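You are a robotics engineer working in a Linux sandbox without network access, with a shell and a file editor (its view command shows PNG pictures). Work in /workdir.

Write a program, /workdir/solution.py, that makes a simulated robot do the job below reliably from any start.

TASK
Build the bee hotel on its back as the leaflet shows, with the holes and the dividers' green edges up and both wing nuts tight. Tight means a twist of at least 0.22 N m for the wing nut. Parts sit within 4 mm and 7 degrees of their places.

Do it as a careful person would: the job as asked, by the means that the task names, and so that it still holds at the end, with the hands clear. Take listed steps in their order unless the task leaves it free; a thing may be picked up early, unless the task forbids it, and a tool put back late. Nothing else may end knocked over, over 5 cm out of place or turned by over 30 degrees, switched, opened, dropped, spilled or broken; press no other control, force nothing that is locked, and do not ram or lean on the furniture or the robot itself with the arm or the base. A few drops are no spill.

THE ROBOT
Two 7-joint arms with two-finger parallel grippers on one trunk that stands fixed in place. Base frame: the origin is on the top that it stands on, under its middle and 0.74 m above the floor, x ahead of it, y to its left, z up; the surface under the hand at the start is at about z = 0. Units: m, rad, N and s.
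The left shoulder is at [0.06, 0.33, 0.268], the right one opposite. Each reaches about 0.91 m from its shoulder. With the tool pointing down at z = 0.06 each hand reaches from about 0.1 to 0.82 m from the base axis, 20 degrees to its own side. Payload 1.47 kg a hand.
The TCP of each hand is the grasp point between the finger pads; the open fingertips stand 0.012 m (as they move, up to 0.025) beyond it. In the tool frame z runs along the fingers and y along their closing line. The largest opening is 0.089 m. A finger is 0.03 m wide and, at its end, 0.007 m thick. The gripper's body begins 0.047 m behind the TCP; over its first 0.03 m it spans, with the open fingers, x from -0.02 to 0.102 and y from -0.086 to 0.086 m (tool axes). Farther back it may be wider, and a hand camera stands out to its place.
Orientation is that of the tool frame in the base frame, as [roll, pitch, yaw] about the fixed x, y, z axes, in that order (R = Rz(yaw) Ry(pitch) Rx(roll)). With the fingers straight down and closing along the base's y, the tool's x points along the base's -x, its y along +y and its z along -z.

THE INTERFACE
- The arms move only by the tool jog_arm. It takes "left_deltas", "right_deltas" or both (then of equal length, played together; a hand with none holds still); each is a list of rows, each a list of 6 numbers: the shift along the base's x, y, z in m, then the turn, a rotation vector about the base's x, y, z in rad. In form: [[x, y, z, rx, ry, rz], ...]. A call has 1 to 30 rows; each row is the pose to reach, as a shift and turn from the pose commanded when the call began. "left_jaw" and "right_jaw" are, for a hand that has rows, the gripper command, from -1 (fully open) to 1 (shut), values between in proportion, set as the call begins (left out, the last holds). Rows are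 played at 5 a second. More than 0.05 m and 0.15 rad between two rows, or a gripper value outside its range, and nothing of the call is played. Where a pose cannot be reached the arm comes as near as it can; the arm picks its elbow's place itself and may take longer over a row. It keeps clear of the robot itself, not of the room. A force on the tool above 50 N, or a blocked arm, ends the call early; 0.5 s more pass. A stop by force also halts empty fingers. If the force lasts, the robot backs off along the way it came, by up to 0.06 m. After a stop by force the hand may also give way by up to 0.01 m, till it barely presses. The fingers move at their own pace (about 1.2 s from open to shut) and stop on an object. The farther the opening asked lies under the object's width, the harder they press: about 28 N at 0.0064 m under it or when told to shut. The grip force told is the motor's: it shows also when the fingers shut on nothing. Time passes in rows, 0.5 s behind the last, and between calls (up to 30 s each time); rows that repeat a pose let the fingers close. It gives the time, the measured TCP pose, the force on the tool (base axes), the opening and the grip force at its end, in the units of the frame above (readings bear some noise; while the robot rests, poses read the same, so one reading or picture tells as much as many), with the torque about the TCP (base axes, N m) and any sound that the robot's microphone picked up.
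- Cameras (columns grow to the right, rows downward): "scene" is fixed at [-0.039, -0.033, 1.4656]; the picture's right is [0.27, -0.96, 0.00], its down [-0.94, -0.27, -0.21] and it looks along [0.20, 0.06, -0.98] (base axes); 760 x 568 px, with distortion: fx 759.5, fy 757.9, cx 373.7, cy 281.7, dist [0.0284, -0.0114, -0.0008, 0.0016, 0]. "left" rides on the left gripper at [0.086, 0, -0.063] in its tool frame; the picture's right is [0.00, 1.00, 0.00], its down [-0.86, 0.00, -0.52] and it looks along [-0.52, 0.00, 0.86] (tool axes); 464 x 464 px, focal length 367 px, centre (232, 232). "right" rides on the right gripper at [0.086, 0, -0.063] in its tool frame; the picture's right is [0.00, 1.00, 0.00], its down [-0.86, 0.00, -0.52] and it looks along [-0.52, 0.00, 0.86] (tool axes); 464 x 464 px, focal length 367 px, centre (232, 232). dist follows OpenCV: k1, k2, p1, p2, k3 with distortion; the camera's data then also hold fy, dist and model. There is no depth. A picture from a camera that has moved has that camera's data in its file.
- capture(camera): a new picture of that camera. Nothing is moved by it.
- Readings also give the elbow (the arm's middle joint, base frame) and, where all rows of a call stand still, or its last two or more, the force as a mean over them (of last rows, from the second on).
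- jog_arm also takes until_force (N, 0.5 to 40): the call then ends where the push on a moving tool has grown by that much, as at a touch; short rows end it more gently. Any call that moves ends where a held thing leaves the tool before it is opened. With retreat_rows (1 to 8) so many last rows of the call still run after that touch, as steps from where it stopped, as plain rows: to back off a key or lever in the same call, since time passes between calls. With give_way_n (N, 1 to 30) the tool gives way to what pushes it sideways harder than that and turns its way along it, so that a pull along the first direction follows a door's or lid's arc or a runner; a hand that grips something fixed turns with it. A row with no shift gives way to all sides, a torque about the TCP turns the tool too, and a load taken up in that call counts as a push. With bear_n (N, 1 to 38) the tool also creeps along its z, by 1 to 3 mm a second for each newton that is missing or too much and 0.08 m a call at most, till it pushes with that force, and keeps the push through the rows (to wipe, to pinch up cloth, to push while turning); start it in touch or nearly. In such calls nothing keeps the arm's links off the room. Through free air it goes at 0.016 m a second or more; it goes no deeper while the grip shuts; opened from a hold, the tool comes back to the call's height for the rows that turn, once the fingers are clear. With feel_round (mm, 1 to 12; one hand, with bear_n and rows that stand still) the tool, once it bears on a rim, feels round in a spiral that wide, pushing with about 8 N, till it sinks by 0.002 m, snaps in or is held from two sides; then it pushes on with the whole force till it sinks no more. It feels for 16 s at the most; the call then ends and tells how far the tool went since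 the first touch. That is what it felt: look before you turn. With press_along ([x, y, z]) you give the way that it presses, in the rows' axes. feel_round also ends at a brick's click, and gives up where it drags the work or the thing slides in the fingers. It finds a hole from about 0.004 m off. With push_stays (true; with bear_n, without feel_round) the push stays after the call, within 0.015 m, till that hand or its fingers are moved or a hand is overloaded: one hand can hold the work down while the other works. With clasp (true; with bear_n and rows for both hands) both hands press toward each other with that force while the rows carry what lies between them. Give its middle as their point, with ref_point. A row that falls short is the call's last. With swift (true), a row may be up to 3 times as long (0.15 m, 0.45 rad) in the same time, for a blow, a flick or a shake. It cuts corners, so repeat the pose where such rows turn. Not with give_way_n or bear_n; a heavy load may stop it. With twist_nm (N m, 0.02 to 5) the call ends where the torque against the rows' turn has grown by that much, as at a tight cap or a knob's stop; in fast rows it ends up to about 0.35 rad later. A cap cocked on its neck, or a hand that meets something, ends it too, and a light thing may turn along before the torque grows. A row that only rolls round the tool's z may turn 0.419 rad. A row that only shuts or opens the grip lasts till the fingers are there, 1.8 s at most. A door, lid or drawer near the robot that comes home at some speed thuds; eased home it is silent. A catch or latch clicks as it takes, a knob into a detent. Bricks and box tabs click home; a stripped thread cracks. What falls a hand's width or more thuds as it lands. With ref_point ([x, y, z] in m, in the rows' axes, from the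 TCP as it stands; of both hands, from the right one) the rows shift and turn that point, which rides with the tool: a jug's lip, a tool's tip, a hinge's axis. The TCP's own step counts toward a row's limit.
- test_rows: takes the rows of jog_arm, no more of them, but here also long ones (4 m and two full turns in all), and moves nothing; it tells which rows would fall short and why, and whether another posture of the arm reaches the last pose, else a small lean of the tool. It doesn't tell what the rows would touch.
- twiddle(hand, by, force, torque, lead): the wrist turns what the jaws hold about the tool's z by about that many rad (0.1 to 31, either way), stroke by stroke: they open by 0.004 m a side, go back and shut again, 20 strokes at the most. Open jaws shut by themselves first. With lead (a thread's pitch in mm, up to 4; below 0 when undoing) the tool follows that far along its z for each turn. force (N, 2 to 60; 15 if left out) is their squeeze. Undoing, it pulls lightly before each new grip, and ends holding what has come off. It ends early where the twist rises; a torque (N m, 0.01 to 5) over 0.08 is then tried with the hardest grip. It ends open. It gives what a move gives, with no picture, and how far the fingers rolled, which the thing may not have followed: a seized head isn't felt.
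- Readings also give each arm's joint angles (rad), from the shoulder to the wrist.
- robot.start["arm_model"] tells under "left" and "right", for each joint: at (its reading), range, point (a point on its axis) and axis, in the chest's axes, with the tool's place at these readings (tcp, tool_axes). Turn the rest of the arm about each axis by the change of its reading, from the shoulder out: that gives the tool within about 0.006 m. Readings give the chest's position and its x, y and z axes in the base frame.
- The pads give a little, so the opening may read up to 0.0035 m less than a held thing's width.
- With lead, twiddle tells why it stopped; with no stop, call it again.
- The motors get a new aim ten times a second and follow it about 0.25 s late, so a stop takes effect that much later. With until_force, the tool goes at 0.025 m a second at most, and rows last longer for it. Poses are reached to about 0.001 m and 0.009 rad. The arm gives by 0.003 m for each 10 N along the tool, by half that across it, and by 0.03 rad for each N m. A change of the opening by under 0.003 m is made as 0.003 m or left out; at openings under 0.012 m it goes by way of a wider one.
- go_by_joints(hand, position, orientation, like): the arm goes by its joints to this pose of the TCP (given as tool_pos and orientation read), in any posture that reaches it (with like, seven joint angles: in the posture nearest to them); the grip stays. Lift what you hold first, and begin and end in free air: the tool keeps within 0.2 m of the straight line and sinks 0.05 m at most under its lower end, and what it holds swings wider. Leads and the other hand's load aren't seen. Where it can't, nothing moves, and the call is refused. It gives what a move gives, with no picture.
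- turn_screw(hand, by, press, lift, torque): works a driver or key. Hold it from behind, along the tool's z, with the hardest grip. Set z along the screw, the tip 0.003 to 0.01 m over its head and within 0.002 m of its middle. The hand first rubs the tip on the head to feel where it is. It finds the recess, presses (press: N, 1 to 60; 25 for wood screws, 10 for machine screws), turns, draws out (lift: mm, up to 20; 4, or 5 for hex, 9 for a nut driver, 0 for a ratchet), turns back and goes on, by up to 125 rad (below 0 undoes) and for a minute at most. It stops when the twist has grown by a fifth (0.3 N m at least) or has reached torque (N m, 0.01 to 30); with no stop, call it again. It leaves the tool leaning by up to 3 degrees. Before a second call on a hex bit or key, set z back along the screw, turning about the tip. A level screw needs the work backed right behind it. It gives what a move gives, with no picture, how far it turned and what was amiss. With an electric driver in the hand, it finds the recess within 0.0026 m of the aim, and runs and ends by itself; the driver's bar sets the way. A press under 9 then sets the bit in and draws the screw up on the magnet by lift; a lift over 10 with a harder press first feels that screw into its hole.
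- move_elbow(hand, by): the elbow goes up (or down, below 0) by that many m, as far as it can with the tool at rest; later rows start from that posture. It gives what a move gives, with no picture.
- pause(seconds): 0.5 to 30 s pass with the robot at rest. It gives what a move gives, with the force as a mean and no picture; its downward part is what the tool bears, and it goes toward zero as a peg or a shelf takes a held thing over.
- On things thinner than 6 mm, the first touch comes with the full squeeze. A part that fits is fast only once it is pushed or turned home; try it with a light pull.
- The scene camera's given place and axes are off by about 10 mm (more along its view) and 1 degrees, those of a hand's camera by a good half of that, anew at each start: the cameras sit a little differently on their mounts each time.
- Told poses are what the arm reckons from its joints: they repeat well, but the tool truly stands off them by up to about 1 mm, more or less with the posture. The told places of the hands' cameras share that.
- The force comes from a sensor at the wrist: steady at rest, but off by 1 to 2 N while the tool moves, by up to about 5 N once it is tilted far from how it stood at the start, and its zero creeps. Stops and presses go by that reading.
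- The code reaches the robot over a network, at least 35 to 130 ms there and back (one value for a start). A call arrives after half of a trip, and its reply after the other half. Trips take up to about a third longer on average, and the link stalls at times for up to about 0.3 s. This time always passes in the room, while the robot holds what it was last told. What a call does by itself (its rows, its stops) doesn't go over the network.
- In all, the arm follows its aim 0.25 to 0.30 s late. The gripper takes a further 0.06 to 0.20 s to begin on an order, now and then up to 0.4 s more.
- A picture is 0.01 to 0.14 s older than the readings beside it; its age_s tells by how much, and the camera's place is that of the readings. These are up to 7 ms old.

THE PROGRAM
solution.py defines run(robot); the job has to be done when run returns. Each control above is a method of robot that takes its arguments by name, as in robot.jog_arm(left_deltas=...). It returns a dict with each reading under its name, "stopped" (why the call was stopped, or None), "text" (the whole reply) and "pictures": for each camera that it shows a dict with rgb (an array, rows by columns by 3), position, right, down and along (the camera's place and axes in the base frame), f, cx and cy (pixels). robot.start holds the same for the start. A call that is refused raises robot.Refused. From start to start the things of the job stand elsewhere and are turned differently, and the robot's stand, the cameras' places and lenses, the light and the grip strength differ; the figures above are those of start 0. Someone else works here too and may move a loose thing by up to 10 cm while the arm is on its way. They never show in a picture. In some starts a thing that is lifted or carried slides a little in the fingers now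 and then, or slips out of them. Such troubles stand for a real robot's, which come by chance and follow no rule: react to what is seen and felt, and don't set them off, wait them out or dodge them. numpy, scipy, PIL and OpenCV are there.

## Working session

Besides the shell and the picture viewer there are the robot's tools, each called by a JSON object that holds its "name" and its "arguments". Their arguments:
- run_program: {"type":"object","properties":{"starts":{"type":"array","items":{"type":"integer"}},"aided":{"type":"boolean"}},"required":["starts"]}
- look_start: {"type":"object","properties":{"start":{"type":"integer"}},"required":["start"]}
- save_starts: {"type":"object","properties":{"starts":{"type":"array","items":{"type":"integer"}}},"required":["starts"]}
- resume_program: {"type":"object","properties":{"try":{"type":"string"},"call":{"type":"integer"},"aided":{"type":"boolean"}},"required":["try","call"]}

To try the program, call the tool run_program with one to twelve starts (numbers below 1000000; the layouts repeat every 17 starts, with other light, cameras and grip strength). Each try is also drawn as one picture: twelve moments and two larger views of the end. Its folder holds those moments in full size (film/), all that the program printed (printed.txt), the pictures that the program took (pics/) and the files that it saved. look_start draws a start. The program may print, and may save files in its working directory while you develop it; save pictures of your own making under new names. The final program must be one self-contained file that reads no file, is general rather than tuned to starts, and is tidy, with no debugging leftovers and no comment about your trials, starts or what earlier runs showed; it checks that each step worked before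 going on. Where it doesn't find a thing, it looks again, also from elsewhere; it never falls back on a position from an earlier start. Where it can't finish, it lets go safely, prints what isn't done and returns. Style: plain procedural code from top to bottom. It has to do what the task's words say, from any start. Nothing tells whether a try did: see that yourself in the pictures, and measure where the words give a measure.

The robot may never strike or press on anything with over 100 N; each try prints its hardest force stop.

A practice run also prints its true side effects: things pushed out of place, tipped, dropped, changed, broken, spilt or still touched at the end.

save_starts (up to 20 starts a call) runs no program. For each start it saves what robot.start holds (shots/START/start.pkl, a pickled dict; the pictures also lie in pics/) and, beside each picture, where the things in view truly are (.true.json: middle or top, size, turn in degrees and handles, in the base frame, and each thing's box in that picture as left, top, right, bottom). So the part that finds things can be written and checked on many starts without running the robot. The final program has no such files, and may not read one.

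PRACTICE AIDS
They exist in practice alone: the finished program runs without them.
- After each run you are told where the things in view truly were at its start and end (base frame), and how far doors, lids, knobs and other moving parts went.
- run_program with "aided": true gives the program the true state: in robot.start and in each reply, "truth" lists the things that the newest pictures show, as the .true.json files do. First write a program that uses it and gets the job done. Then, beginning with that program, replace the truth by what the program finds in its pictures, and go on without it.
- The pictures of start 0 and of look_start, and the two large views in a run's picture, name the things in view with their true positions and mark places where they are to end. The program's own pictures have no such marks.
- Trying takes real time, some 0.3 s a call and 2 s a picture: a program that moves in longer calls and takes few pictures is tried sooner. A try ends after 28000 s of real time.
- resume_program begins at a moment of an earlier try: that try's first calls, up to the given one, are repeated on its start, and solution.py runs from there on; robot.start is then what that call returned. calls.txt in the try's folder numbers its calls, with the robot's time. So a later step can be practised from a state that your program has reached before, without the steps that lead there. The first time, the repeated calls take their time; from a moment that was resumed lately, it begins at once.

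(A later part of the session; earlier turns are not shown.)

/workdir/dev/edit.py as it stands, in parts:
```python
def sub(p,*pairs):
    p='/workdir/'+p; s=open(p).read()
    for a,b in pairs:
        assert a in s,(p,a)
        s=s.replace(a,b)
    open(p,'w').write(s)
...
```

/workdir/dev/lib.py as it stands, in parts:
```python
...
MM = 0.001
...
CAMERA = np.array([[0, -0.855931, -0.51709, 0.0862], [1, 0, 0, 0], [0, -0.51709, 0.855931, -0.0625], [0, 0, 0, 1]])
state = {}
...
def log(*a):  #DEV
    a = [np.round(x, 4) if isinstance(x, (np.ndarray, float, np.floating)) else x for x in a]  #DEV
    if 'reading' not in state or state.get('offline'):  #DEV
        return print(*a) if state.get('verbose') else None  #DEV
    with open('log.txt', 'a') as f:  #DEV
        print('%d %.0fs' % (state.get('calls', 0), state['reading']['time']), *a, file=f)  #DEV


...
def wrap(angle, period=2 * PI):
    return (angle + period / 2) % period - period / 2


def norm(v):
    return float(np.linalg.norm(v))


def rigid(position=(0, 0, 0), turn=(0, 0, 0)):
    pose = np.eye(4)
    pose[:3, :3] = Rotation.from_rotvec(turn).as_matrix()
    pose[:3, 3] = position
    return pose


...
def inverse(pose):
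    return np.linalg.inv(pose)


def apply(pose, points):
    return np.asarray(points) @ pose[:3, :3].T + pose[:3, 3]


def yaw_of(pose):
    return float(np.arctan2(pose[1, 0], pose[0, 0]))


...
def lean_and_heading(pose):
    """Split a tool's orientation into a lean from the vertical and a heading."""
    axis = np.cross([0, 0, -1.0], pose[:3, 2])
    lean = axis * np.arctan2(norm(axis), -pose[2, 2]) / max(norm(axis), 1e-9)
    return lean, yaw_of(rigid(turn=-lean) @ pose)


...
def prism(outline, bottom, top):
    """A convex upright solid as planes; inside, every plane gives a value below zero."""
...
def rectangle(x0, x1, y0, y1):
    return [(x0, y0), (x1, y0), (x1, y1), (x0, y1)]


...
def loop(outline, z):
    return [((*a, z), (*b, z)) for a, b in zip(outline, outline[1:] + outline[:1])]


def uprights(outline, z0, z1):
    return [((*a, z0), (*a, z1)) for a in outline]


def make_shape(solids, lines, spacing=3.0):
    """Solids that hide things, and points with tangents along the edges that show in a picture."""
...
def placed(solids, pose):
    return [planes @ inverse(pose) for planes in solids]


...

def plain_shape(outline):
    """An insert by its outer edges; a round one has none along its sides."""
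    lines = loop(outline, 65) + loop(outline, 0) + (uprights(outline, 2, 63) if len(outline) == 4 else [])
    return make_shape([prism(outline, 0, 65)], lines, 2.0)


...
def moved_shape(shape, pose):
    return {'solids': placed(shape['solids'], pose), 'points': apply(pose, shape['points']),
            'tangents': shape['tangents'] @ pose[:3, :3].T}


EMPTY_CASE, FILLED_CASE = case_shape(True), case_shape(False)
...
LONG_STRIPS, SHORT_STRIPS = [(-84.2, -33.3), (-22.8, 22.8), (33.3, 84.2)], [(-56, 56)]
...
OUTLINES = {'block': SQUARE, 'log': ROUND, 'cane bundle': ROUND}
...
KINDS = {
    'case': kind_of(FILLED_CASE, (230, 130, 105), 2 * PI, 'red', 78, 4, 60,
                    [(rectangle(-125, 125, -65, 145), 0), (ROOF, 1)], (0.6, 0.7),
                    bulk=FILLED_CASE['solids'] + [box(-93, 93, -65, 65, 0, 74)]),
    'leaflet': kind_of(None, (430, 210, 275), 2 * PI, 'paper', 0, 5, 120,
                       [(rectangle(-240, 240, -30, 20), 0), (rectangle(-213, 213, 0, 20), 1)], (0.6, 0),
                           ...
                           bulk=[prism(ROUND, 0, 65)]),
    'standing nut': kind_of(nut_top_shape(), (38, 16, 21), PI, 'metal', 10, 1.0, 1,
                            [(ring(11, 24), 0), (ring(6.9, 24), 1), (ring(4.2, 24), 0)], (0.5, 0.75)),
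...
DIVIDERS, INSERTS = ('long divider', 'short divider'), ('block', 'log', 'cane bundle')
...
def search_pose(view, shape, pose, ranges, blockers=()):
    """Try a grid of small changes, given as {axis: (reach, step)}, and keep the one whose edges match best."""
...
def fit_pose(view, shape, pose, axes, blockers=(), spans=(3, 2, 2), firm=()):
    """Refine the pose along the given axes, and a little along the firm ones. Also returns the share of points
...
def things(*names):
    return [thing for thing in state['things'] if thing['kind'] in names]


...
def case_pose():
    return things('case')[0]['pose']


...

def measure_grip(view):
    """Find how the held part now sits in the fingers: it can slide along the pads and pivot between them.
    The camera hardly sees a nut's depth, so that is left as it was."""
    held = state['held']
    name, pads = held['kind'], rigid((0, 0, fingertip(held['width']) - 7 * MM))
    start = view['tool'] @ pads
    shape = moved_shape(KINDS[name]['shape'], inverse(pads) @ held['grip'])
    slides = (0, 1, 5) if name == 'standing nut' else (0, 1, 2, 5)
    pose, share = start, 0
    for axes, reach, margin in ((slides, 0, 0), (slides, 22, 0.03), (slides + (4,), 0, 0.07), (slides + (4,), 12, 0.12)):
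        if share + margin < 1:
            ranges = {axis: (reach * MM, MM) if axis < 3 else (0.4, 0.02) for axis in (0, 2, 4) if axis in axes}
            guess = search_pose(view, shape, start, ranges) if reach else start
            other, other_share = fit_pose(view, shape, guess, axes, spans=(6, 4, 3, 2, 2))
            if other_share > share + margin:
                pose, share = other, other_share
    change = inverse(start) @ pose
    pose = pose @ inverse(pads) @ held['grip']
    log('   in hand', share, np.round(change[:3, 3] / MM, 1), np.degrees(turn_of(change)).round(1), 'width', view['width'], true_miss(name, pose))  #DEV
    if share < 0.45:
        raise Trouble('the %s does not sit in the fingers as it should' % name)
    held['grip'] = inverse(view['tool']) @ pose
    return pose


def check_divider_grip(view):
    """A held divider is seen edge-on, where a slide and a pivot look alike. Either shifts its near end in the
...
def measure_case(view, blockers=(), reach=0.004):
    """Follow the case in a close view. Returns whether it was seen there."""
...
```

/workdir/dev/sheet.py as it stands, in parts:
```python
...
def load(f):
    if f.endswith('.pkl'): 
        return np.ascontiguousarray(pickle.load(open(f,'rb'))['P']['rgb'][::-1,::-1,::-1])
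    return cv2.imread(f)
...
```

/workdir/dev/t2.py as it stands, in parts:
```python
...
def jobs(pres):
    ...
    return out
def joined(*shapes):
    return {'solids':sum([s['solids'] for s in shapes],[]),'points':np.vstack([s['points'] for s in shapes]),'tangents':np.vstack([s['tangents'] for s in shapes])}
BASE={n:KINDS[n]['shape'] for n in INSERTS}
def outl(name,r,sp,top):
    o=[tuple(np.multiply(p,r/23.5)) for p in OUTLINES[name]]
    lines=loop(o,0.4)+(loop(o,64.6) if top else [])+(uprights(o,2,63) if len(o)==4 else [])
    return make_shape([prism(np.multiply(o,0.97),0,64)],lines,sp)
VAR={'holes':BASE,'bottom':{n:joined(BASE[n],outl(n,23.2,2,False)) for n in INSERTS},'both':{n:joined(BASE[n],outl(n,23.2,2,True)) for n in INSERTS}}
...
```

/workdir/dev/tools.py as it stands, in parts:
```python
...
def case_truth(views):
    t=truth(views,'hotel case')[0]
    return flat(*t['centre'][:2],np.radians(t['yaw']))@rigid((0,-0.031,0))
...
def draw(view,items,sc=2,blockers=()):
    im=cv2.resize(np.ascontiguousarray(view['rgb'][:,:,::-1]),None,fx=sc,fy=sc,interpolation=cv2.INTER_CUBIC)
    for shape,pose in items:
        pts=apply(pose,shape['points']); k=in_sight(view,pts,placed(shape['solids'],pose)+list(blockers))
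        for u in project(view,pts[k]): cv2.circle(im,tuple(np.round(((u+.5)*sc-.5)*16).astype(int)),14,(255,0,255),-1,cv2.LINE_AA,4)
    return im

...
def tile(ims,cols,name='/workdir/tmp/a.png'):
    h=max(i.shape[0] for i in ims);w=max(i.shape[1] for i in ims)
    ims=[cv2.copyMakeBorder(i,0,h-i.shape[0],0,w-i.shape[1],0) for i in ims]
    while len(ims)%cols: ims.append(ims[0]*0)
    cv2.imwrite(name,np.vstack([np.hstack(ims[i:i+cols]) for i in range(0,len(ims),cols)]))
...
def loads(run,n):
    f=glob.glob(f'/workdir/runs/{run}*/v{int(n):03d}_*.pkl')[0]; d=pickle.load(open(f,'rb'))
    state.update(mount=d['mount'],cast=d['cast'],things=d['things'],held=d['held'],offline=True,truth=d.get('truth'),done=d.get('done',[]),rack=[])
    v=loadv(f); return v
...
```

```bash
cd /workdir/dev && cat > t3.py <<'E'
import t2
from t2 import *
t2.VAR.clear()
t2.VAR.update({'outl':{n:outl(n,23.2,2,True) for n in INSERTS},'outl2':{n:outl(n,22.7,2,True) for n in INSERTS},'plain':{n:plain_shape(OUTLINES[n]) for n in INSERTS}})
if __name__=='__main__':
    R=[r for r in Pool(2).map(one,[j for j in jobs(['030','031','033']) if j[4]>0.3]) if r]
    np.set_printoptions(precision=2,suppress=True)
    for key in sorted({(j[3],j[4]) for j,_ in R}):
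        for k in t2.VAR:
            a=np.array([r[k] for j,r in R if (j[3],j[4])==key])
            print(key,k,len(a),'mean',np.nanmean(a,0),'sd',np.nanstd(a,0),'max',np.nanmax(abs(a[:,:3]),0),'minshare',a[:,3].min().round(2))
    for j,r in R:
        if j[4]==0.5 and j[3]=='log': print(j[:3],r['outl'])
E
python3 t3.py
```

```text
('block', 0.35) outl 10 mean [ 0.12 -0.23 -0.35  0.87] sd [0.37 0.51 0.66 0.07] max [0.79 1.34 1.37] minshare 0.75
('block', 0.35) outl2 10 mean [-0.69 -0.38 -0.63  0.76] sd [0.37 0.38 0.67 0.06] max [1.2  1.1  1.69] minshare 0.64
('block', 0.35) plain 10 mean [ 1.62 -0.21  0.46  0.89] sd [0.37 0.51 0.65 0.08] max [2.26 1.37 1.65] minshare 0.75
('block', 0.5) outl 12 mean [-0.27 -0.02  0.35  0.87] sd [0.29 0.27 0.4  0.03] max [0.78 0.48 0.88] minshare 0.8
('block', 0.5) outl2 12 mean [-2.17  0.12  0.27  0.75] sd [0.91 0.23 0.41 0.06] max [3.3  0.47 0.81] minshare 0.66
('block', 0.5) plain 12 mean [ 1.22 -0.04  0.85  0.89] sd [0.33 0.27 0.4  0.03] max [1.82 0.45 1.41] minshare 0.85
('log', 0.35) outl 4 mean [ 2.91 -0.67  1.07  0.61] sd [3.33 0.6  0.87 0.03] max [8.67 1.14 2.35] minshare 0.59
('log', 0.35) outl2 4 mean [1.62 0.33 0.76 0.62] sd [2.73 0.06 0.71 0.03] max [6.34 0.41 1.76] minshare 0.59
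('log', 0.35) plain 4 mean [4.3  0.13 1.88 0.65] sd [3.36 0.66 0.84 0.03] max [10.13  1.01  3.11] minshare 0.6
('log', 0.5) outl 11 mean [ 0.99  0.19 -0.24  0.75] sd [1.09 0.34 0.96 0.09] max [3.3  0.85 1.74] minshare 0.59
('log', 0.5) outl2 11 mean [-0.11  0.06 -0.55  0.73] sd [0.76 0.34 0.54 0.07] max [1.7  0.83 1.21] minshare 0.57
('log', 0.5) plain 11 mean [2.33 0.06 0.18 0.79] sd [1.26 0.48 1.03 0.09] max [4.83 1.15 2.33] minshare 0.64
('031_start21', 243, 243) [3.3  0.09 1.74 0.66]
('031_start21', 245, 243) [ 0.76  0.33 -0.33  0.6 ]
('033_start38', 210, 210) [ 2.51 -0.14  1.31  0.8 ]
('033_start38', 212, 210) [-0.56 -0.3   0.44  0.59]
('033_start41', 210, 210) [ 0.75  0.14 -0.86  0.76]
('033_start41', 212, 210) [ 1.28 -0.06 -1.2   0.75]
('033_start41', 222, 210) [ 0.15  0.3  -1.1   0.84]
('033_start41', 224, 210) [ 0.23 -0.18 -0.96  0.82]
('033_start41', 226, 210) [-0.1   0.36 -1.15  0.86]
('033_start41', 236, 210) [ 1.05  0.66 -0.36  0.78]
('033_start41', 238, 210) [ 1.49  0.85 -0.15  0.77]
```

```bash
cd /workdir/dev && cat > e.py <<'E'
from edit import *
sub('src/10_shapes.py',("def plain_shape(outline):",'''def joined(*shapes):
    return {'solids': [solid for shape in shapes for solid in shape['solids']],
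            **{key: np.vstack([shape[key] for shape in shapes]) for key in ('points', 'tangents')}}


def plain_shape(outline, levels=(0, 65)):'''),
('''    lines = loop(outline, 65) + loop(outline, 0) + (uprights(outline, 2, 63) if len(outline) == 4 else [])
    return make_shape([prism(outline, 0, 65)], lines, 2.0)
''','''    lines = [edge for z in levels for edge in loop(outline, z)] + (uprights(outline, 2, 63) if len(outline) == 4 else [])
    return make_shape([prism(outline, 0, 65)], lines, 2.0)
'''))
sub('src/50_parts.py',('''def measure_grip(view):''','''def shape_in_hand(name, grip):
    """A held insert shows by its holes and its lower edge; where its top is seen edge-on, by the upper edge too."""
    if name not in INSERTS:
        return KINDS[name]['shape']
    edge_on = (inverse(grip) @ CAMERA)[2, 3] < 85 * MM
    outline = [(0.987 * x, 0.987 * y) for x, y in OUTLINES[name]]
    body = plain_shape(outline, (0.4, 64.6) if edge_on else (0.4,))
    return joined(KINDS[name]['shape'], dict(body, solids=[prism(np.multiply(outline, 0.97), 0, 64)]))


def measure_grip(view):'''),
("moved_shape(KINDS[name]['shape'], inverse(pads) @ held['grip'])","moved_shape(shape_in_hand(name, held['grip']), inverse(pads) @ held['grip'])"))
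E
python3 e.py && cd .. && python3 dev/build.py --lib && cd dev && cat > t4.py <<'E'
from tools import *
import lib,re,sys,collections
from multiprocessing import Pool
def jobs(pres):
    out=[]
    for pre in pres:
      for r in sorted(glob.glob(f'/workdir/runs/{pre}*')):
        first=False
        for l in open(r+'/log.txt'):
            m=re.search(r'pick (.*?) (left|right) cost.*lean (\S+)',l)
            if m: name,lean=m[1],round(float(m[3]),2); first=None
            m=re.search(r'put .* cost \S+ \[(.*?)\]',l)
            if m: place=np.array(m[1].split(),float)
            if ' in hand ' in l and name in INSERTS+DIVIDERS:
                n=int(l.split()[0]); first=first or n
                out.append((r.split('/')[-1],n,first,name,lean,place))
    return out
def inner():
    lines=[]
    for s in (1,-1):
        lines += [((a, s * 53, 73.8), (b, s * 53, 73.8)) for a, b in ((-77, -34), (-22, 22), (34, 77))]
        lines += [((s * 81.1, a, 73.8), (s * 81.1, b, 73.8)) for a, b in ((-49, -6), (6, 49))]
    return make_shape([],lines)
def strips(sp):
    out=[]
    for name,place in state['done']:
        if name in DIVIDERS:
            st=LONG_STRIPS if name=='long divider' else SHORT_STRIPS
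            out.append(moved_shape(make_shape([],[e for a,b in st for e in loop(rectangle(a,b,-3.05,3.05),66.3)[0::2]],sp),place))
    return out
F0=lib.FILLED_CASE
def variants():
    return {'base':F0,'rim':joined(F0,inner()),'strips':joined(F0,*strips(3)),'both':joined(F0,inner(),*strips(3))}
def one(j):
    run,n,first,name,lean,place=j
    v=loads(run,n); res={}
    if not state['done']: return None
    ts=[t for t in v['truth'] if name in t['name']]
    cs=[t for t in v['truth'] if 'case' in t['name']]
    if not ts or not cs: return None
    lib.log=lambda *a: None
    try: p=measure_grip(v) if name in INSERTS else check_divider_grip(v)
    except Trouble: return None
    mid=apply(p,(0,0,KINDS[name]['height']/2)); t=min(ts,key=lambda t:norm(t['centre']-mid))
    perr=(t['centre']-mid)/MM
    T=case_truth([v]); c0=things('case')[0]['pose']
    pt=np.r_[place,0.074]
    for k,sh in variants().items():
        lib.FILLED_CASE=sh; things('case')[0]['pose']=c0
        shares=[]; lib.log=lambda *a: shares.append(a[1])
        measure_case(v,placed(KINDS[name]['bulk'],p),0.008)
        c=case_pose(); e=(apply(T,pt)-apply(c,pt))/MM
        res[k]=np.r_[(T[:3,:3].T@(e-perr))[:2],np.degrees(wrap(yaw_of(T)-yaw_of(c))),shares[0]]
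    return j,res
if __name__=='__main__':
    R=[r for r in Pool(2).map(one,jobs(['031','033'])) if r]
    pickle.dump(R,open('../tmp/t4.pk','wb'))
    np.set_printoptions(precision=2,suppress=True)
    for key in sorted({j[3] for j,_ in R}):
        for k in R[0][1]:
            a=np.array([r[k] for j,r in R if j[3]==key])
            print(key,k,len(a),'mean',np.nanmean(a,0),'sd',np.nanstd(a,0),'max',np.nanmax(abs(a[:,:3]),0),'>1.2:',(abs(a[:,:2]).max(1)>1.2).sum(),'minshare',a[:,3].min().round(2))
E
time python3 t4.py
```

```text
multiprocessing.pool.RemoteTraceback: 
"""
Traceback (most recent call last):
  File "/workdir/dev/t4.py", line 42, in one
    try: p=measure_grip(v) if name in INSERTS else check_divider_grip(v)
                                                   ~~~~~~~~~~~~~~~~~~^^^
  File "/workdir/dev/lib.py", line 1347, in check_divider_grip
    if abs(shift) > (1.4 + 0.3 * len(state['mishaps'])) * MM or share < 0.45:
                                     ~~~~~^^^^^^^^^^^
KeyError: 'mishaps'
"""

The above exception was the direct cause of the following exception:

Traceback (most recent call last):
  File "/workdir/dev/t4.py", line 56, in <module>
    R=[r for r in Pool(2).map(one,jobs(['031','033'])) if r]
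                  ~~~~~~~~~~~^^^^^^^^^^^^^^^^^^^^^^^^^
KeyError: 'mishaps'

real	0m4.220s
user	0m6.323s
sys	0m0.840s
```

```bash
cd /workdir/dev && sed -i "s/done=d.get('done',\[\]),rack=\[\])/done=d.get('done',[]),rack=[],mishaps=[])/" tools.py && time python3 t4.py
```

```text
block base 120 mean [-0.13  0.04 -0.1   0.81] sd [1.12 0.64 0.36 0.09] max [3.69 2.84 1.14] >1.2: 33 minshare 0.6
block rim 120 mean [-0.08 -0.01 -0.09  0.8 ] sd [1.06 0.62 0.33 0.09] max [3.55 2.87 1.19] >1.2: 26 minshare 0.59
block strips 120 mean [0.07 0.   0.01 0.74] sd [0.65 0.69 0.28 0.1 ] max [1.81 3.22 1.29] >1.2: 15 minshare 0.43
block both 120 mean [ 0.1  -0.04  0.    0.74] sd [0.68 0.64 0.27 0.1 ] max [1.87 3.11 0.72] >1.2: 14 minshare 0.48
cane bundle base 92 mean [-0.    0.28  0.06  0.8 ] sd [0.69 0.68 0.29 0.09] max [1.84 1.89 0.67] >1.2: 19 minshare 0.58
cane bundle rim 92 mean [-0.08  0.18  0.05  0.8 ] sd [0.67 0.65 0.28 0.09] max [1.75 1.79 0.66] >1.2: 13 minshare 0.57
cane bundle strips 92 mean [0.04 0.13 0.1  0.75] sd [0.53 0.64 0.3  0.08] max [1.36 1.83 0.76] >1.2: 10 minshare 0.54
cane bundle both 92 mean [0.03 0.12 0.08 0.75] sd [0.55 0.63 0.3  0.07] max [1.32 1.52 0.76] >1.2: 9 minshare 0.55
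log base 99 mean [-0.96  2.    0.03  0.79] sd [ 9.69 10.53  0.3   0.1 ] max [57.58 70.35  0.71] >1.2: 14 minshare 0.5
log rim 99 mean [-0.96  1.9   0.03  0.78] sd [ 9.67 10.45  0.3   0.1 ] max [57.45 70.5   0.74] >1.2: 13 minshare 0.45
log strips 99 mean [-0.97  1.93  0.05  0.72] sd [10.17 10.51  0.31  0.1 ] max [60.96 70.59  0.78] >1.2: 15 minshare 0.48
log both 99 mean [-0.94  1.9   0.03  0.71] sd [ 9.99 10.46  0.3   0.11] max [60.58 70.5   0.71] >1.2: 14 minshare 0.45
short divider base 96 mean [ 0.16  0.01 -0.05  0.91] sd [0.45 0.55 0.29 0.08] max [1.14 1.25 0.69] >1.2: 2 minshare 0.55
short divider rim 96 mean [ 0.13 -0.04 -0.06  0.92] sd [0.46 0.55 0.28 0.08] max [1.29 1.25 0.53] >1.2: 5 minshare 0.57
short divider strips 96 mean [ 0.15 -0.06 -0.05  0.87] sd [0.48 0.58 0.28 0.07] max [1.68 1.32 0.54] >1.2: 3 minshare 0.69
short divider both 96 mean [ 0.13 -0.08 -0.06  0.88] sd [0.47 0.57 0.28 0.07] max [1.52 1.31 0.55] >1.2: 4 minshare 0.68
real	1m29.098s
user	2m42.024s
sys	0m11.325s
```

```bash
cd /workdir/dev && cat > t5.py <<'E'
from tools import *
R=pickle.load(open('../tmp/t4.pk','rb'))
np.set_printoptions(precision=2,suppress=True)
for j,r in R:
    if max(abs(r['both'][:2]).max(),abs(r['base'][:2]).max()-0.7)>1.4: print(j[0],j[1],j[1]!=j[2],j[3],j[4],j[5],r['base'],r['both'])
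E
python3 t5.py
```

```text
031_start23 144 True block 0.0 [ 0.06 -0.03] [ 1.42  0.42 -0.02  0.65] [ 1.42  0.18 -0.    0.65]
031_start32 155 True block 0.0 [ 0.06 -0.03] [-2.32 -0.85 -0.62  0.76] [-0.81 -0.77 -0.27  0.68]
031_start32 241 False cane bundle 0.0 [ 0.   -0.03] [-0.02 -1.39  0.06  0.78] [-0.12 -1.45 -0.01  0.82]
031_start32 265 True cane bundle 0.0 [0.   0.03] [-0.4  -1.89 -0.14  0.72] [-0.64 -1.52 -0.02  0.68]
031_start34 210 False log 0.2 [0.06 0.03] [0.82 0.49 0.28 0.96] [ 1.96 -0.06  0.26  0.72]
031_start34 212 True log 0.2 [0.06 0.03] [0.01 0.13 0.29 0.9 ] [ 1.58 -0.68  0.33  0.65]
031_start35 195 False log 0.35 [0.06 0.03] [ 0.61 -0.22 -0.11  0.91] [ 1.92 -1.02 -0.17  0.67]
031_start35 197 True log 0.35 [0.06 0.03] [-0.46  0.39 -0.26  0.81] [ 1.48 -0.68  0.03  0.54]
033_start37 168 False block 0.0 [ 0.06 -0.03] [-2.4   0.2  -0.88  0.76] [-0.49  0.03 -0.17  0.75]
033_start37 170 True block 0.0 [ 0.06 -0.03] [-2.77  0.11 -1.06  0.71] [-0.69 -0.1  -0.29  0.7 ]
033_start37 180 True block 0.0 [ 0.06 -0.03] [-2.96  0.11 -0.93  0.82] [-1.32 -0.05 -0.35  0.81]
033_start37 182 True block 0.0 [ 0.06 -0.03] [-3.69 -0.4  -1.14  0.78] [-1.59 -0.56 -0.44  0.68]
033_start37 219 False block 0.35 [-0.06  0.03] [2.54 0.16 0.14 0.87] [ 1.1  -0.52  0.17  0.72]
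033_start37 221 True block 0.35 [-0.06  0.03] [2.27 0.16 0.23 0.8 ] [ 1.78 -0.1   0.17  0.58]
033_start37 231 True block 0.35 [-0.06  0.03] [2.28 0.18 0.17 0.9 ] [ 1.03 -0.45  0.22  0.7 ]
033_start37 233 True block 0.35 [-0.06  0.03] [3.17 0.3  0.24 0.78] [ 1.4  -0.17  0.23  0.56]
033_start37 245 True block 0.35 [-0.06  0.03] [ 2.48 -0.1   0.26  0.76] [ 1.87 -0.51  0.36  0.58]
033_start38 210 False log 0.5 [-0.06 -0.03] [ 2.26 -0.48 -0.07  0.84] [ 3.42 -0.43 -0.02  0.73]
033_start38 212 True log 0.5 [-0.06 -0.03] [ 34.03 -23.75  -0.06   0.62] [ 34.08 -23.62   0.01   0.52]
033_start41 98 False short divider 0.55 [-0.03  0.  ] [-0.69 -0.02  0.69  0.55] [-1.52 -0.22  0.35  0.7 ]
033_start41 144 True block 0.0 [ 0.06 -0.03] [1.47 0.38 0.48 0.73] [1.5  0.29 0.53 0.71]
033_start41 210 False log 0.5 [-0.06 -0.03] [ 2.48 -0.91 -0.59  0.71] [-0.04 -0.21  0.42  0.54]
033_start41 212 True log 0.5 [-0.06 -0.03] [-39.28  23.1   -0.59   0.5 ] [-41.29  23.54   0.44   0.54]
033_start41 222 True log 0.5 [-0.06 -0.03] [ 1.34 -0.15  0.37  0.68] [0.7  1.98 0.46 0.6 ]
033_start41 224 True log 0.5 [-0.06 -0.03] [ 3.37 51.76  0.61  0.52] [ 3.27 49.91  0.37  0.45]
033_start41 226 True log 0.5 [-0.06 -0.03] [ 4.39 70.35  0.71  0.52] [ 4.58 70.5   0.61  0.47]
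033_start41 236 True log 0.5 [-0.06 -0.03] [-57.58  36.41  -0.26   0.52] [-60.58  36.2    0.71   0.45]
033_start41 238 True log 0.5 [-0.06 -0.03] [-57.44  35.93  -0.21   0.52] [-57.89  35.7   -0.26   0.49]
033_start43 146 True block 0.0 [ 0.06 -0.03] [-2.44  0.3  -0.52  0.78] [-0.27  0.33 -0.13  0.61]
033_start44 178 True block 0.5 [-0.06  0.03] [ 0.72  2.84 -0.57  0.67] [ 1.17  3.11 -0.17  0.56]
033_start44 180 True block 0.5 [-0.06  0.03] [ 0.36 -0.58  0.43  0.62] [1.77 0.15 0.55 0.56]
033_start46 255 False cane bundle 0.0 [ 0.   -0.03] [-0.26  1.49 -0.29  0.94] [ 0.49  1.49 -0.21  0.81]
033_start46 257 True cane bundle 0.0 [ 0.   -0.03] [-0.18  1.31 -0.32  0.94] [ 0.6   1.46 -0.2   0.73]
```

```bash
cd /workdir/dev && cat > t6.py <<'E'
from t4 import *
ims=[]
for run,n in (('033_start37',182),('033_start37',233),('031_start34',210),('033_start43',146)):
    v=loads(run,n); name=state['held']['kind']; lib.log=lambda *a: None
    p=measure_grip(v); bl=placed(KINDS[name]['bulk'],p)
    measure_case(v,bl,0.008)
    bl+= [s for nm,pl in state['done'] for s in placed(KINDS[nm]['bulk'],case_pose()@pl)]
    ims.append(draw(v,[(joined(F0,*strips(3)),case_pose())],1.7,bl)[::-1,::-1].copy())
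tile(ims,2)
E
python3 t6.py
```

```text
(no output)
```

View /workdir/tmp/a.png

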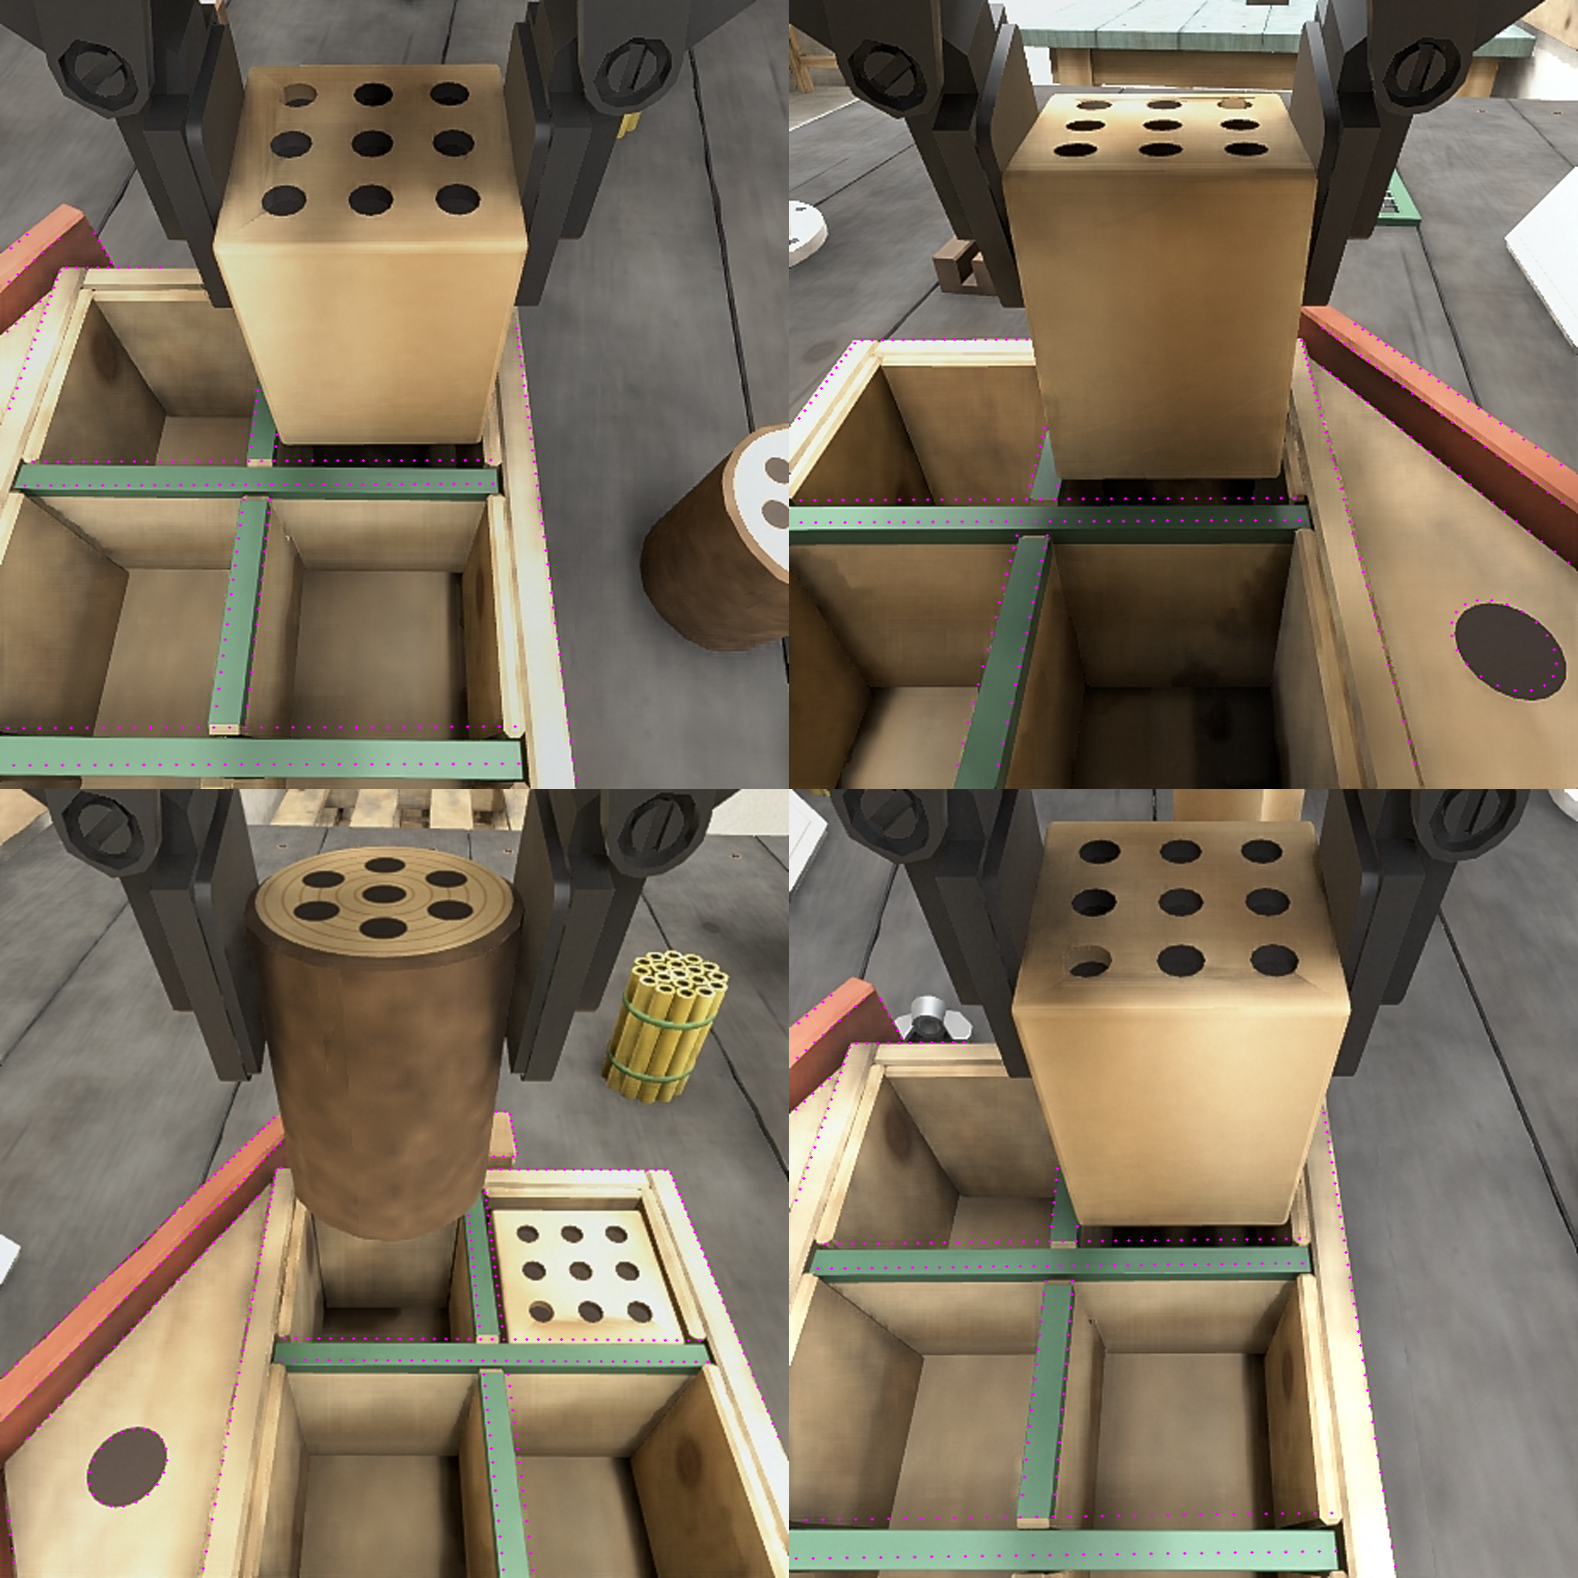

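```bash
cd /workdir/dev && cat > t7.py <<'E'
from t4 import *
def greenv(v,g):
    b=v['image']/state['cast'][v['hand']]
    return dict(v,image=np.dstack([v['image'],g*np.maximum(b[...,1]-b[...,0],0)]).astype(np.float32))
def mc(view,shape,blockers,axes,firm,spans,reach=0.008):
    case=things('case')[0]
    blockers = list(blockers) + [solid for name, place in state['done'] for solid in placed(KINDS[name]['bulk'], case['pose'] @ place)]
    pose, share = fit_pose(view, F0, case['pose'], (0, 1, 5), blockers)
    guess = search_pose(view, F0, case['pose'], {0: (reach, MM), 1: (reach, MM), 5: (5 * reach, 0.01)}, blockers)
    other, other_share = fit_pose(view, F0, guess, (0, 1, 5), blockers)
    if other_share > share + 0.05: pose, share = other, other_share
    if shape is not None: pose,share=fit_pose(view,shape,pose,axes,blockers,spans,firm)
    return pose,share
def one(j):
    run,n,first,name,lean,place=j
    v=loads(run,n); res={}
    if not state['done'] or (lean==0.5 and name in INSERTS): return None
    ts=[t for t in v['truth'] if name in t['name']]
    cs=[t for t in v['truth'] if 'case' in t['name']]
    if not ts or not cs: return None
    lib.log=lambda *a: None
    try: p=measure_grip(v) if name in INSERTS else check_divider_grip(v)
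    except Trouble: return None
    mid=apply(p,(0,0,KINDS[name]['height']/2)); t=min(ts,key=lambda t:norm(t['centre']-mid))
    perr=(t['centre']-mid)/MM
    T=case_truth([v]); pt=np.r_[place,0.074]
    S=joined(F0,inner(),*strips(3)); bl=placed(KINDS[name]['bulk'],p)
    c0,s0=mc(v,None,bl,0,0,0)
    bl+=[solid for nm, pl in state['done'] for solid in placed(KINDS[nm]['bulk'], c0 @ pl)]
    g=greenv(v,3); H=rigid(turn=(0,0,-lean_and_heading(v['tool'])[1]))[:3,:3]
    for k,(c,sh) in {'base':(c0,s0),'basez':fit_pose(v,F0,c0,(0,1,2,5),bl,(4,3,2,2)),'rimz':fit_pose(v,joined(F0,inner()),c0,(0,1,2,5),bl,(4,3,2,2)),
          'g':fit_pose(g,S,c0,(0,1,5),bl,(6,4,3,2)),'gz':fit_pose(g,S,c0,(0,1,2,5),bl,(6,4,3,2)),'gzrawz':fit_pose(v,S,c0,(0,1,2,5),bl,(6,4,3,2))}.items():
        e=(apply(T,pt)-apply(c,pt))/MM
        res[k]=np.r_[H@(e-perr),np.degrees(wrap(yaw_of(T)-yaw_of(c))),sh]
    return j,res
if __name__=='__main__':
    R=[r for r in Pool(2).map(one,jobs(['031','033'])) if r]
    pickle.dump(R,open('../tmp/t4.pk','wb'))
    np.set_printoptions(precision=2,suppress=True)
    for key in sorted({j[3] for j,_ in R}):
        for k in R[0][1]:
            a=np.array([r[k] for j,r in R if j[3]==key])
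            print(key,k,len(a),'mean',np.nanmean(a,0),'sd',np.nanstd(a,0),'max',np.nanmax(abs(a[:,:4]),0),'>1.2:',(abs(a[:,:2]).max(1)>1.2).sum(),'minshare',a[:,4].min().round(2))
E
time python3 t7.py
```

```text
block base 108 mean [ 0.81 -0.08 -0.16 -0.12  0.82] sd [0.83 0.59 0.54 0.35 0.08] max [3.7  1.49 1.33 1.14] >1.2: 28 minshare 0.63
block basez 108 mean [ 0.3  -0.13 -0.58 -0.01  0.86] sd [0.57 0.57 0.34 0.27 0.09] max [1.67 1.5  1.43 0.67] >1.2: 12 minshare 0.64
block rimz 108 mean [ 0.17 -0.13 -0.66  0.04  0.87] sd [0.64 0.56 0.37 0.25 0.08] max [1.62 1.41 1.6  0.54] >1.2: 9 minshare 0.67
block g 108 mean [ 0.27 -0.13 -0.16  0.01  0.75] sd [0.56 0.57 0.54 0.27 0.08] max [1.6  1.27 1.33 0.68] >1.2: 9 minshare 0.55
block gz 108 mean [ 0.14 -0.17 -0.51  0.03  0.81] sd [0.6  0.55 0.4  0.27 0.08] max [1.68 1.3  1.42 0.67] >1.2: 9 minshare 0.66
block gzrawz 108 mean [ 0.14 -0.17 -0.52  0.03  0.8 ] sd [0.61 0.56 0.4  0.28 0.08] max [1.67 1.3  1.43 0.72] >1.2: 9 minshare 0.66
cane bundle base 92 mean [ 0.61 -0.08 -0.01  0.06  0.8 ] sd [0.62 0.5  0.51 0.29 0.09] max [1.86 1.16 1.47 0.67] >1.2: 15 minshare 0.58
cane bundle basez 92 mean [ 0.52 -0.09 -0.23  0.09  0.85] sd [0.61 0.45 0.45 0.29 0.08] max [1.99 1.17 1.39 0.66] >1.2: 10 minshare 0.63
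cane bundle rimz 92 mean [ 0.55 -0.06 -0.26  0.08  0.84] sd [0.53 0.43 0.34 0.28 0.07] max [1.54 0.97 1.13 0.61] >1.2: 10 minshare 0.66
cane bundle g 92 mean [ 0.39 -0.08 -0.01  0.08  0.75] sd [0.54 0.49 0.51 0.28 0.08] max [1.54 1.53 1.47 0.73] >1.2: 9 minshare 0.55
cane bundle gz 92 mean [ 0.38 -0.06 -0.11  0.07  0.77] sd [0.55 0.48 0.38 0.29 0.07] max [1.28 1.45 1.25 0.74] >1.2: 4 minshare 0.58
cane bundle gzrawz 92 mean [ 0.38 -0.07 -0.13  0.08  0.77] sd [0.55 0.48 0.38 0.28 0.06] max [1.35 1.49 1.22 0.74] >1.2: 4 minshare 0.58
log base 88 mean [ 0.03  0.01 -0.18  0.04  0.81] sd [0.66 0.48 0.45 0.29 0.07] max [1.73 1.77 1.33 0.63] >1.2: 6 minshare 0.62
log basez 88 mean [-0.1  -0.05 -0.48  0.04  0.85] sd [0.67 0.52 0.49 0.29 0.06] max [1.56 1.77 1.62 0.61] >1.2: 10 minshare 0.7
log rimz 88 mean [-0.09 -0.01 -0.51  0.05  0.84] sd [0.6  0.47 0.43 0.29 0.06] max [1.36 1.65 1.49 0.64] >1.2: 6 minshare 0.67
log g 88 mean [-0.16  0.05 -0.18  0.01  0.73] sd [0.68 0.42 0.45 0.3  0.09] max [2.18 1.54 1.33 0.7 ] >1.2: 7 minshare 0.55
log gz 88 mean [-0.09  0.1   0.14  0.02  0.76] sd [0.68 0.42 0.61 0.29 0.07] max [2.35 1.47 1.54 0.69] >1.2: 6 minshare 0.59
log gzrawz 88 mean [-0.1   0.11  0.13  0.02  0.76] sd [0.68 0.42 0.62 0.29 0.07] max [2.34 1.47 1.5  0.7 ] >1.2: 6 minshare 0.61
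short divider base 96 mean [-0.11  0.03 -0.22 -0.05  0.91] sd [0.54 0.48 0.6  0.29 0.08] max [1.25 1.14 2.78 0.69] >1.2: 2 minshare 0.55
short divider basez 96 mean [-0.01  0.02 -0.54 -0.05  0.95] sd [0.56 0.47 0.73 0.28 0.02] max [1.36 0.92 2.43 0.54] >1.2: 2 minshare 0.89
short divider rimz 96 mean [-0.03  0.03 -0.44 -0.05  0.95] sd [0.55 0.46 0.74 0.28 0.02] max [1.26 0.93 2.39 0.54] >1.2: 1 minshare 0.86
short divider g 96 mean [-0.12  0.01 -0.22 -0.06  0.88] sd [0.56 0.48 0.6  0.28 0.07] max [1.31 1.4  2.78 0.55] >1.2: 4 minshare 0.69
short divider gz 96 mean [-0.14  0.01 -0.27 -0.06  0.92] sd [0.58 0.46 0.75 0.28 0.04] max [1.36 0.93 2.27 0.56] >1.2: 5 minshare 0.74
short divider gzrawz 96 mean [-0.14  0.01 -0.27 -0.06  0.92] sd [0.58 0.46 0.75 0.28 0.04] max [1.36 0.93 2.26 0.55] >1.2: 4 minshare 0.74
real	0m45.772s
user	1m24.710s
sys	0m5.467s
```

```bash
cd /workdir/dev && cat > t8.py <<'E'
from t7 import *
def jobs(pres):
    out=[]
    for pre in pres:
      for r in sorted(glob.glob(f'/workdir/runs/{pre}*')):
        for l in open(r+'/log.txt'):
            m=re.search(r'pick (.*?) (left|right) cost.*lean (\S+)',l)
            if m: name,lean=m[1],round(float(m[3]),2); first=None
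            m=re.search(r'put .* cost \S+ \[(.*?)\]',l)
            if m: place=np.array(m[1].split(),float)
            m=re.search(r'nut on (\S+) cost',l)
            if m: place=np.array([float(m[1]),0])
            if ' in hand ' in l and name in ('standing nut','guard','long divider'):
                n=int(l.split()[0]); first=first or n
                if name!='guard' or n==first: out.append((r.split('/')[-1],n,first,name,lean,place))
    return out
def one(j):
    run,n,first,name,lean,place=j
    v=loads(run,n); res={}
    ts=[t for t in v['truth'] if name.replace('standing','wing') in t['name']]
    cs=[t for t in v['truth'] if 'case' in t['name']]
    if not ts or not cs: return None
    lib.log=lambda *a: None
    try: p=measure_grip(v) if name not in DIVIDERS else check_divider_grip(v)
    except Trouble: return None
    mid=apply(p,(0,0,KINDS[name]['height']/2)); t=min(ts,key=lambda t:norm(t['centre']-mid))
    perr=(t['centre']-mid)/MM
    if norm(perr)>10: return None
    T=case_truth([v]); pt=np.r_[place,0.105]
    bl=placed(KINDS[name]['bulk'],p)
    c0,s0=mc(v,None,bl,0,0,0)
    F=F0 if state['done'] else EMPTY_CASE
    bl+=[solid for nm, pl in state['done'] for solid in placed(KINDS[nm]['bulk'], c0 @ pl)]
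    H=rigid(turn=(0,0,-lean_and_heading(v['tool'])[1]))[:3,:3]
    for k,(c,sh) in {'base':fit_pose(v,F,c0,(0,1,5),bl),'basez':fit_pose(v,F,c0,(0,1,2,5),bl,(4,3,2,2)),'rimz':fit_pose(v,joined(F0,inner()),c0,(0,1,2,5),bl,(4,3,2,2)),'empty':fit_pose(v,EMPTY_CASE,c0,(0,1,2,5),bl,(4,3,2,2))}.items():
        e=(apply(T,pt)-apply(c,pt))/MM
        res[k]=np.r_[H@(e-perr),np.degrees(wrap(yaw_of(T)-yaw_of(c))),sh,c[2,3]/MM]
    return j,res
if __name__=='__main__':
    R=[r for r in Pool(2).map(one,jobs(['031','033'])) if r]
    np.set_printoptions(precision=2,suppress=True,linewidth=250)
    for key in sorted({j[3] for j,_ in R}):
        for k in R[0][1]:
            a=np.array([r[k] for j,r in R if j[3]==key])
            print(key,k,len(a),'mean',np.nanmean(a,0),'sd',np.nanstd(a,0),'max',np.nanmax(abs(a[:,:4]),0),'>1.2:',(abs(a[:,:2]).max(1)>1.2).sum(),'minshare',a[:,4].min().round(2))
E
time python3 t8.py
```

```text
guard base 23 mean [-0.17  0.15 -0.04  0.09  0.76  0.  ] sd [0.45 0.55 0.79 0.27 0.04 0.  ] max [0.95 1.36 2.65 0.73] >1.2: 1 minshare 0.66
guard basez 23 mean [-0.2   0.17 -0.45  0.09  0.77  0.41] sd [0.45 0.6  0.84 0.27 0.05 0.41] max [0.96 1.37 2.22 0.68] >1.2: 1 minshare 0.65
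guard rimz 23 mean [-0.1   0.15 -0.3   0.09  0.8   0.26] sd [0.43 0.53 0.8  0.27 0.04 0.34] max [0.88 1.27 2.29 0.6 ] >1.2: 1 minshare 0.69
guard empty 23 mean [-0.11  0.14 -0.3   0.09  0.79  0.26] sd [0.43 0.53 0.79 0.27 0.04 0.33] max [0.88 1.27 2.26 0.6 ] >1.2: 1 minshare 0.7
long divider base 54 mean [-0.66 -0.01  0.38  0.01  0.92  0.  ] sd [0.67 0.52 1.32 0.29 0.04 0.  ] max [2.38 1.37 3.7  0.6 ] >1.2: 12 minshare 0.77
long divider basez 54 mean [-0.61 -0.08  0.18  0.03  0.94  0.2 ] sd [0.7  0.51 1.41 0.29 0.02 0.37] max [2.39 1.31 3.77 0.57] >1.2: 9 minshare 0.88
long divider rimz 54 mean [-0.61 -0.08  0.18  0.02  0.96  0.2 ] sd [0.7  0.51 1.41 0.29 0.02 0.37] max [2.39 1.31 3.76 0.57] >1.2: 9 minshare 0.89
long divider empty 54 mean [-0.61 -0.08  0.18  0.03  0.94  0.2 ] sd [0.7  0.51 1.41 0.29 0.02 0.37] max [2.39 1.31 3.77 0.57] >1.2: 9 minshare 0.88
standing nut base 194 mean [-1.99  0.61 -0.07 -0.71  0.83  0.  ] sd [28.52  9.98  0.6  10.46  0.09  0.  ] max [397.73 138.89   4.3  145.96] >1.2: 38 minshare 0.03
standing nut basez 194 mean [-2.09  0.6  -0.36 -0.7   0.85  0.29] sd [28.52  9.99  0.86 10.46  0.09  0.81] max [397.93 138.95   4.03 145.96] >1.2: 48 minshare 0.03
standing nut rimz 194 mean [-1.84  0.59 -0.31 -0.7   0.8   0.23] sd [28.55  9.99  1.03 10.46  0.11  0.93] max [397.89 138.93   3.6  145.93] >1.2: 58 minshare 0.02
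standing nut empty 194 mean [-1.86  0.6  -0.32 -0.71  0.78  0.25] sd [28.54  9.99  0.95 10.46  0.11  0.86] max [397.89 138.93   3.62 145.93] >1.2: 58 minshare 0.02
real	0m28.035s
user	0m50.806s
sys	0m4.384s
```

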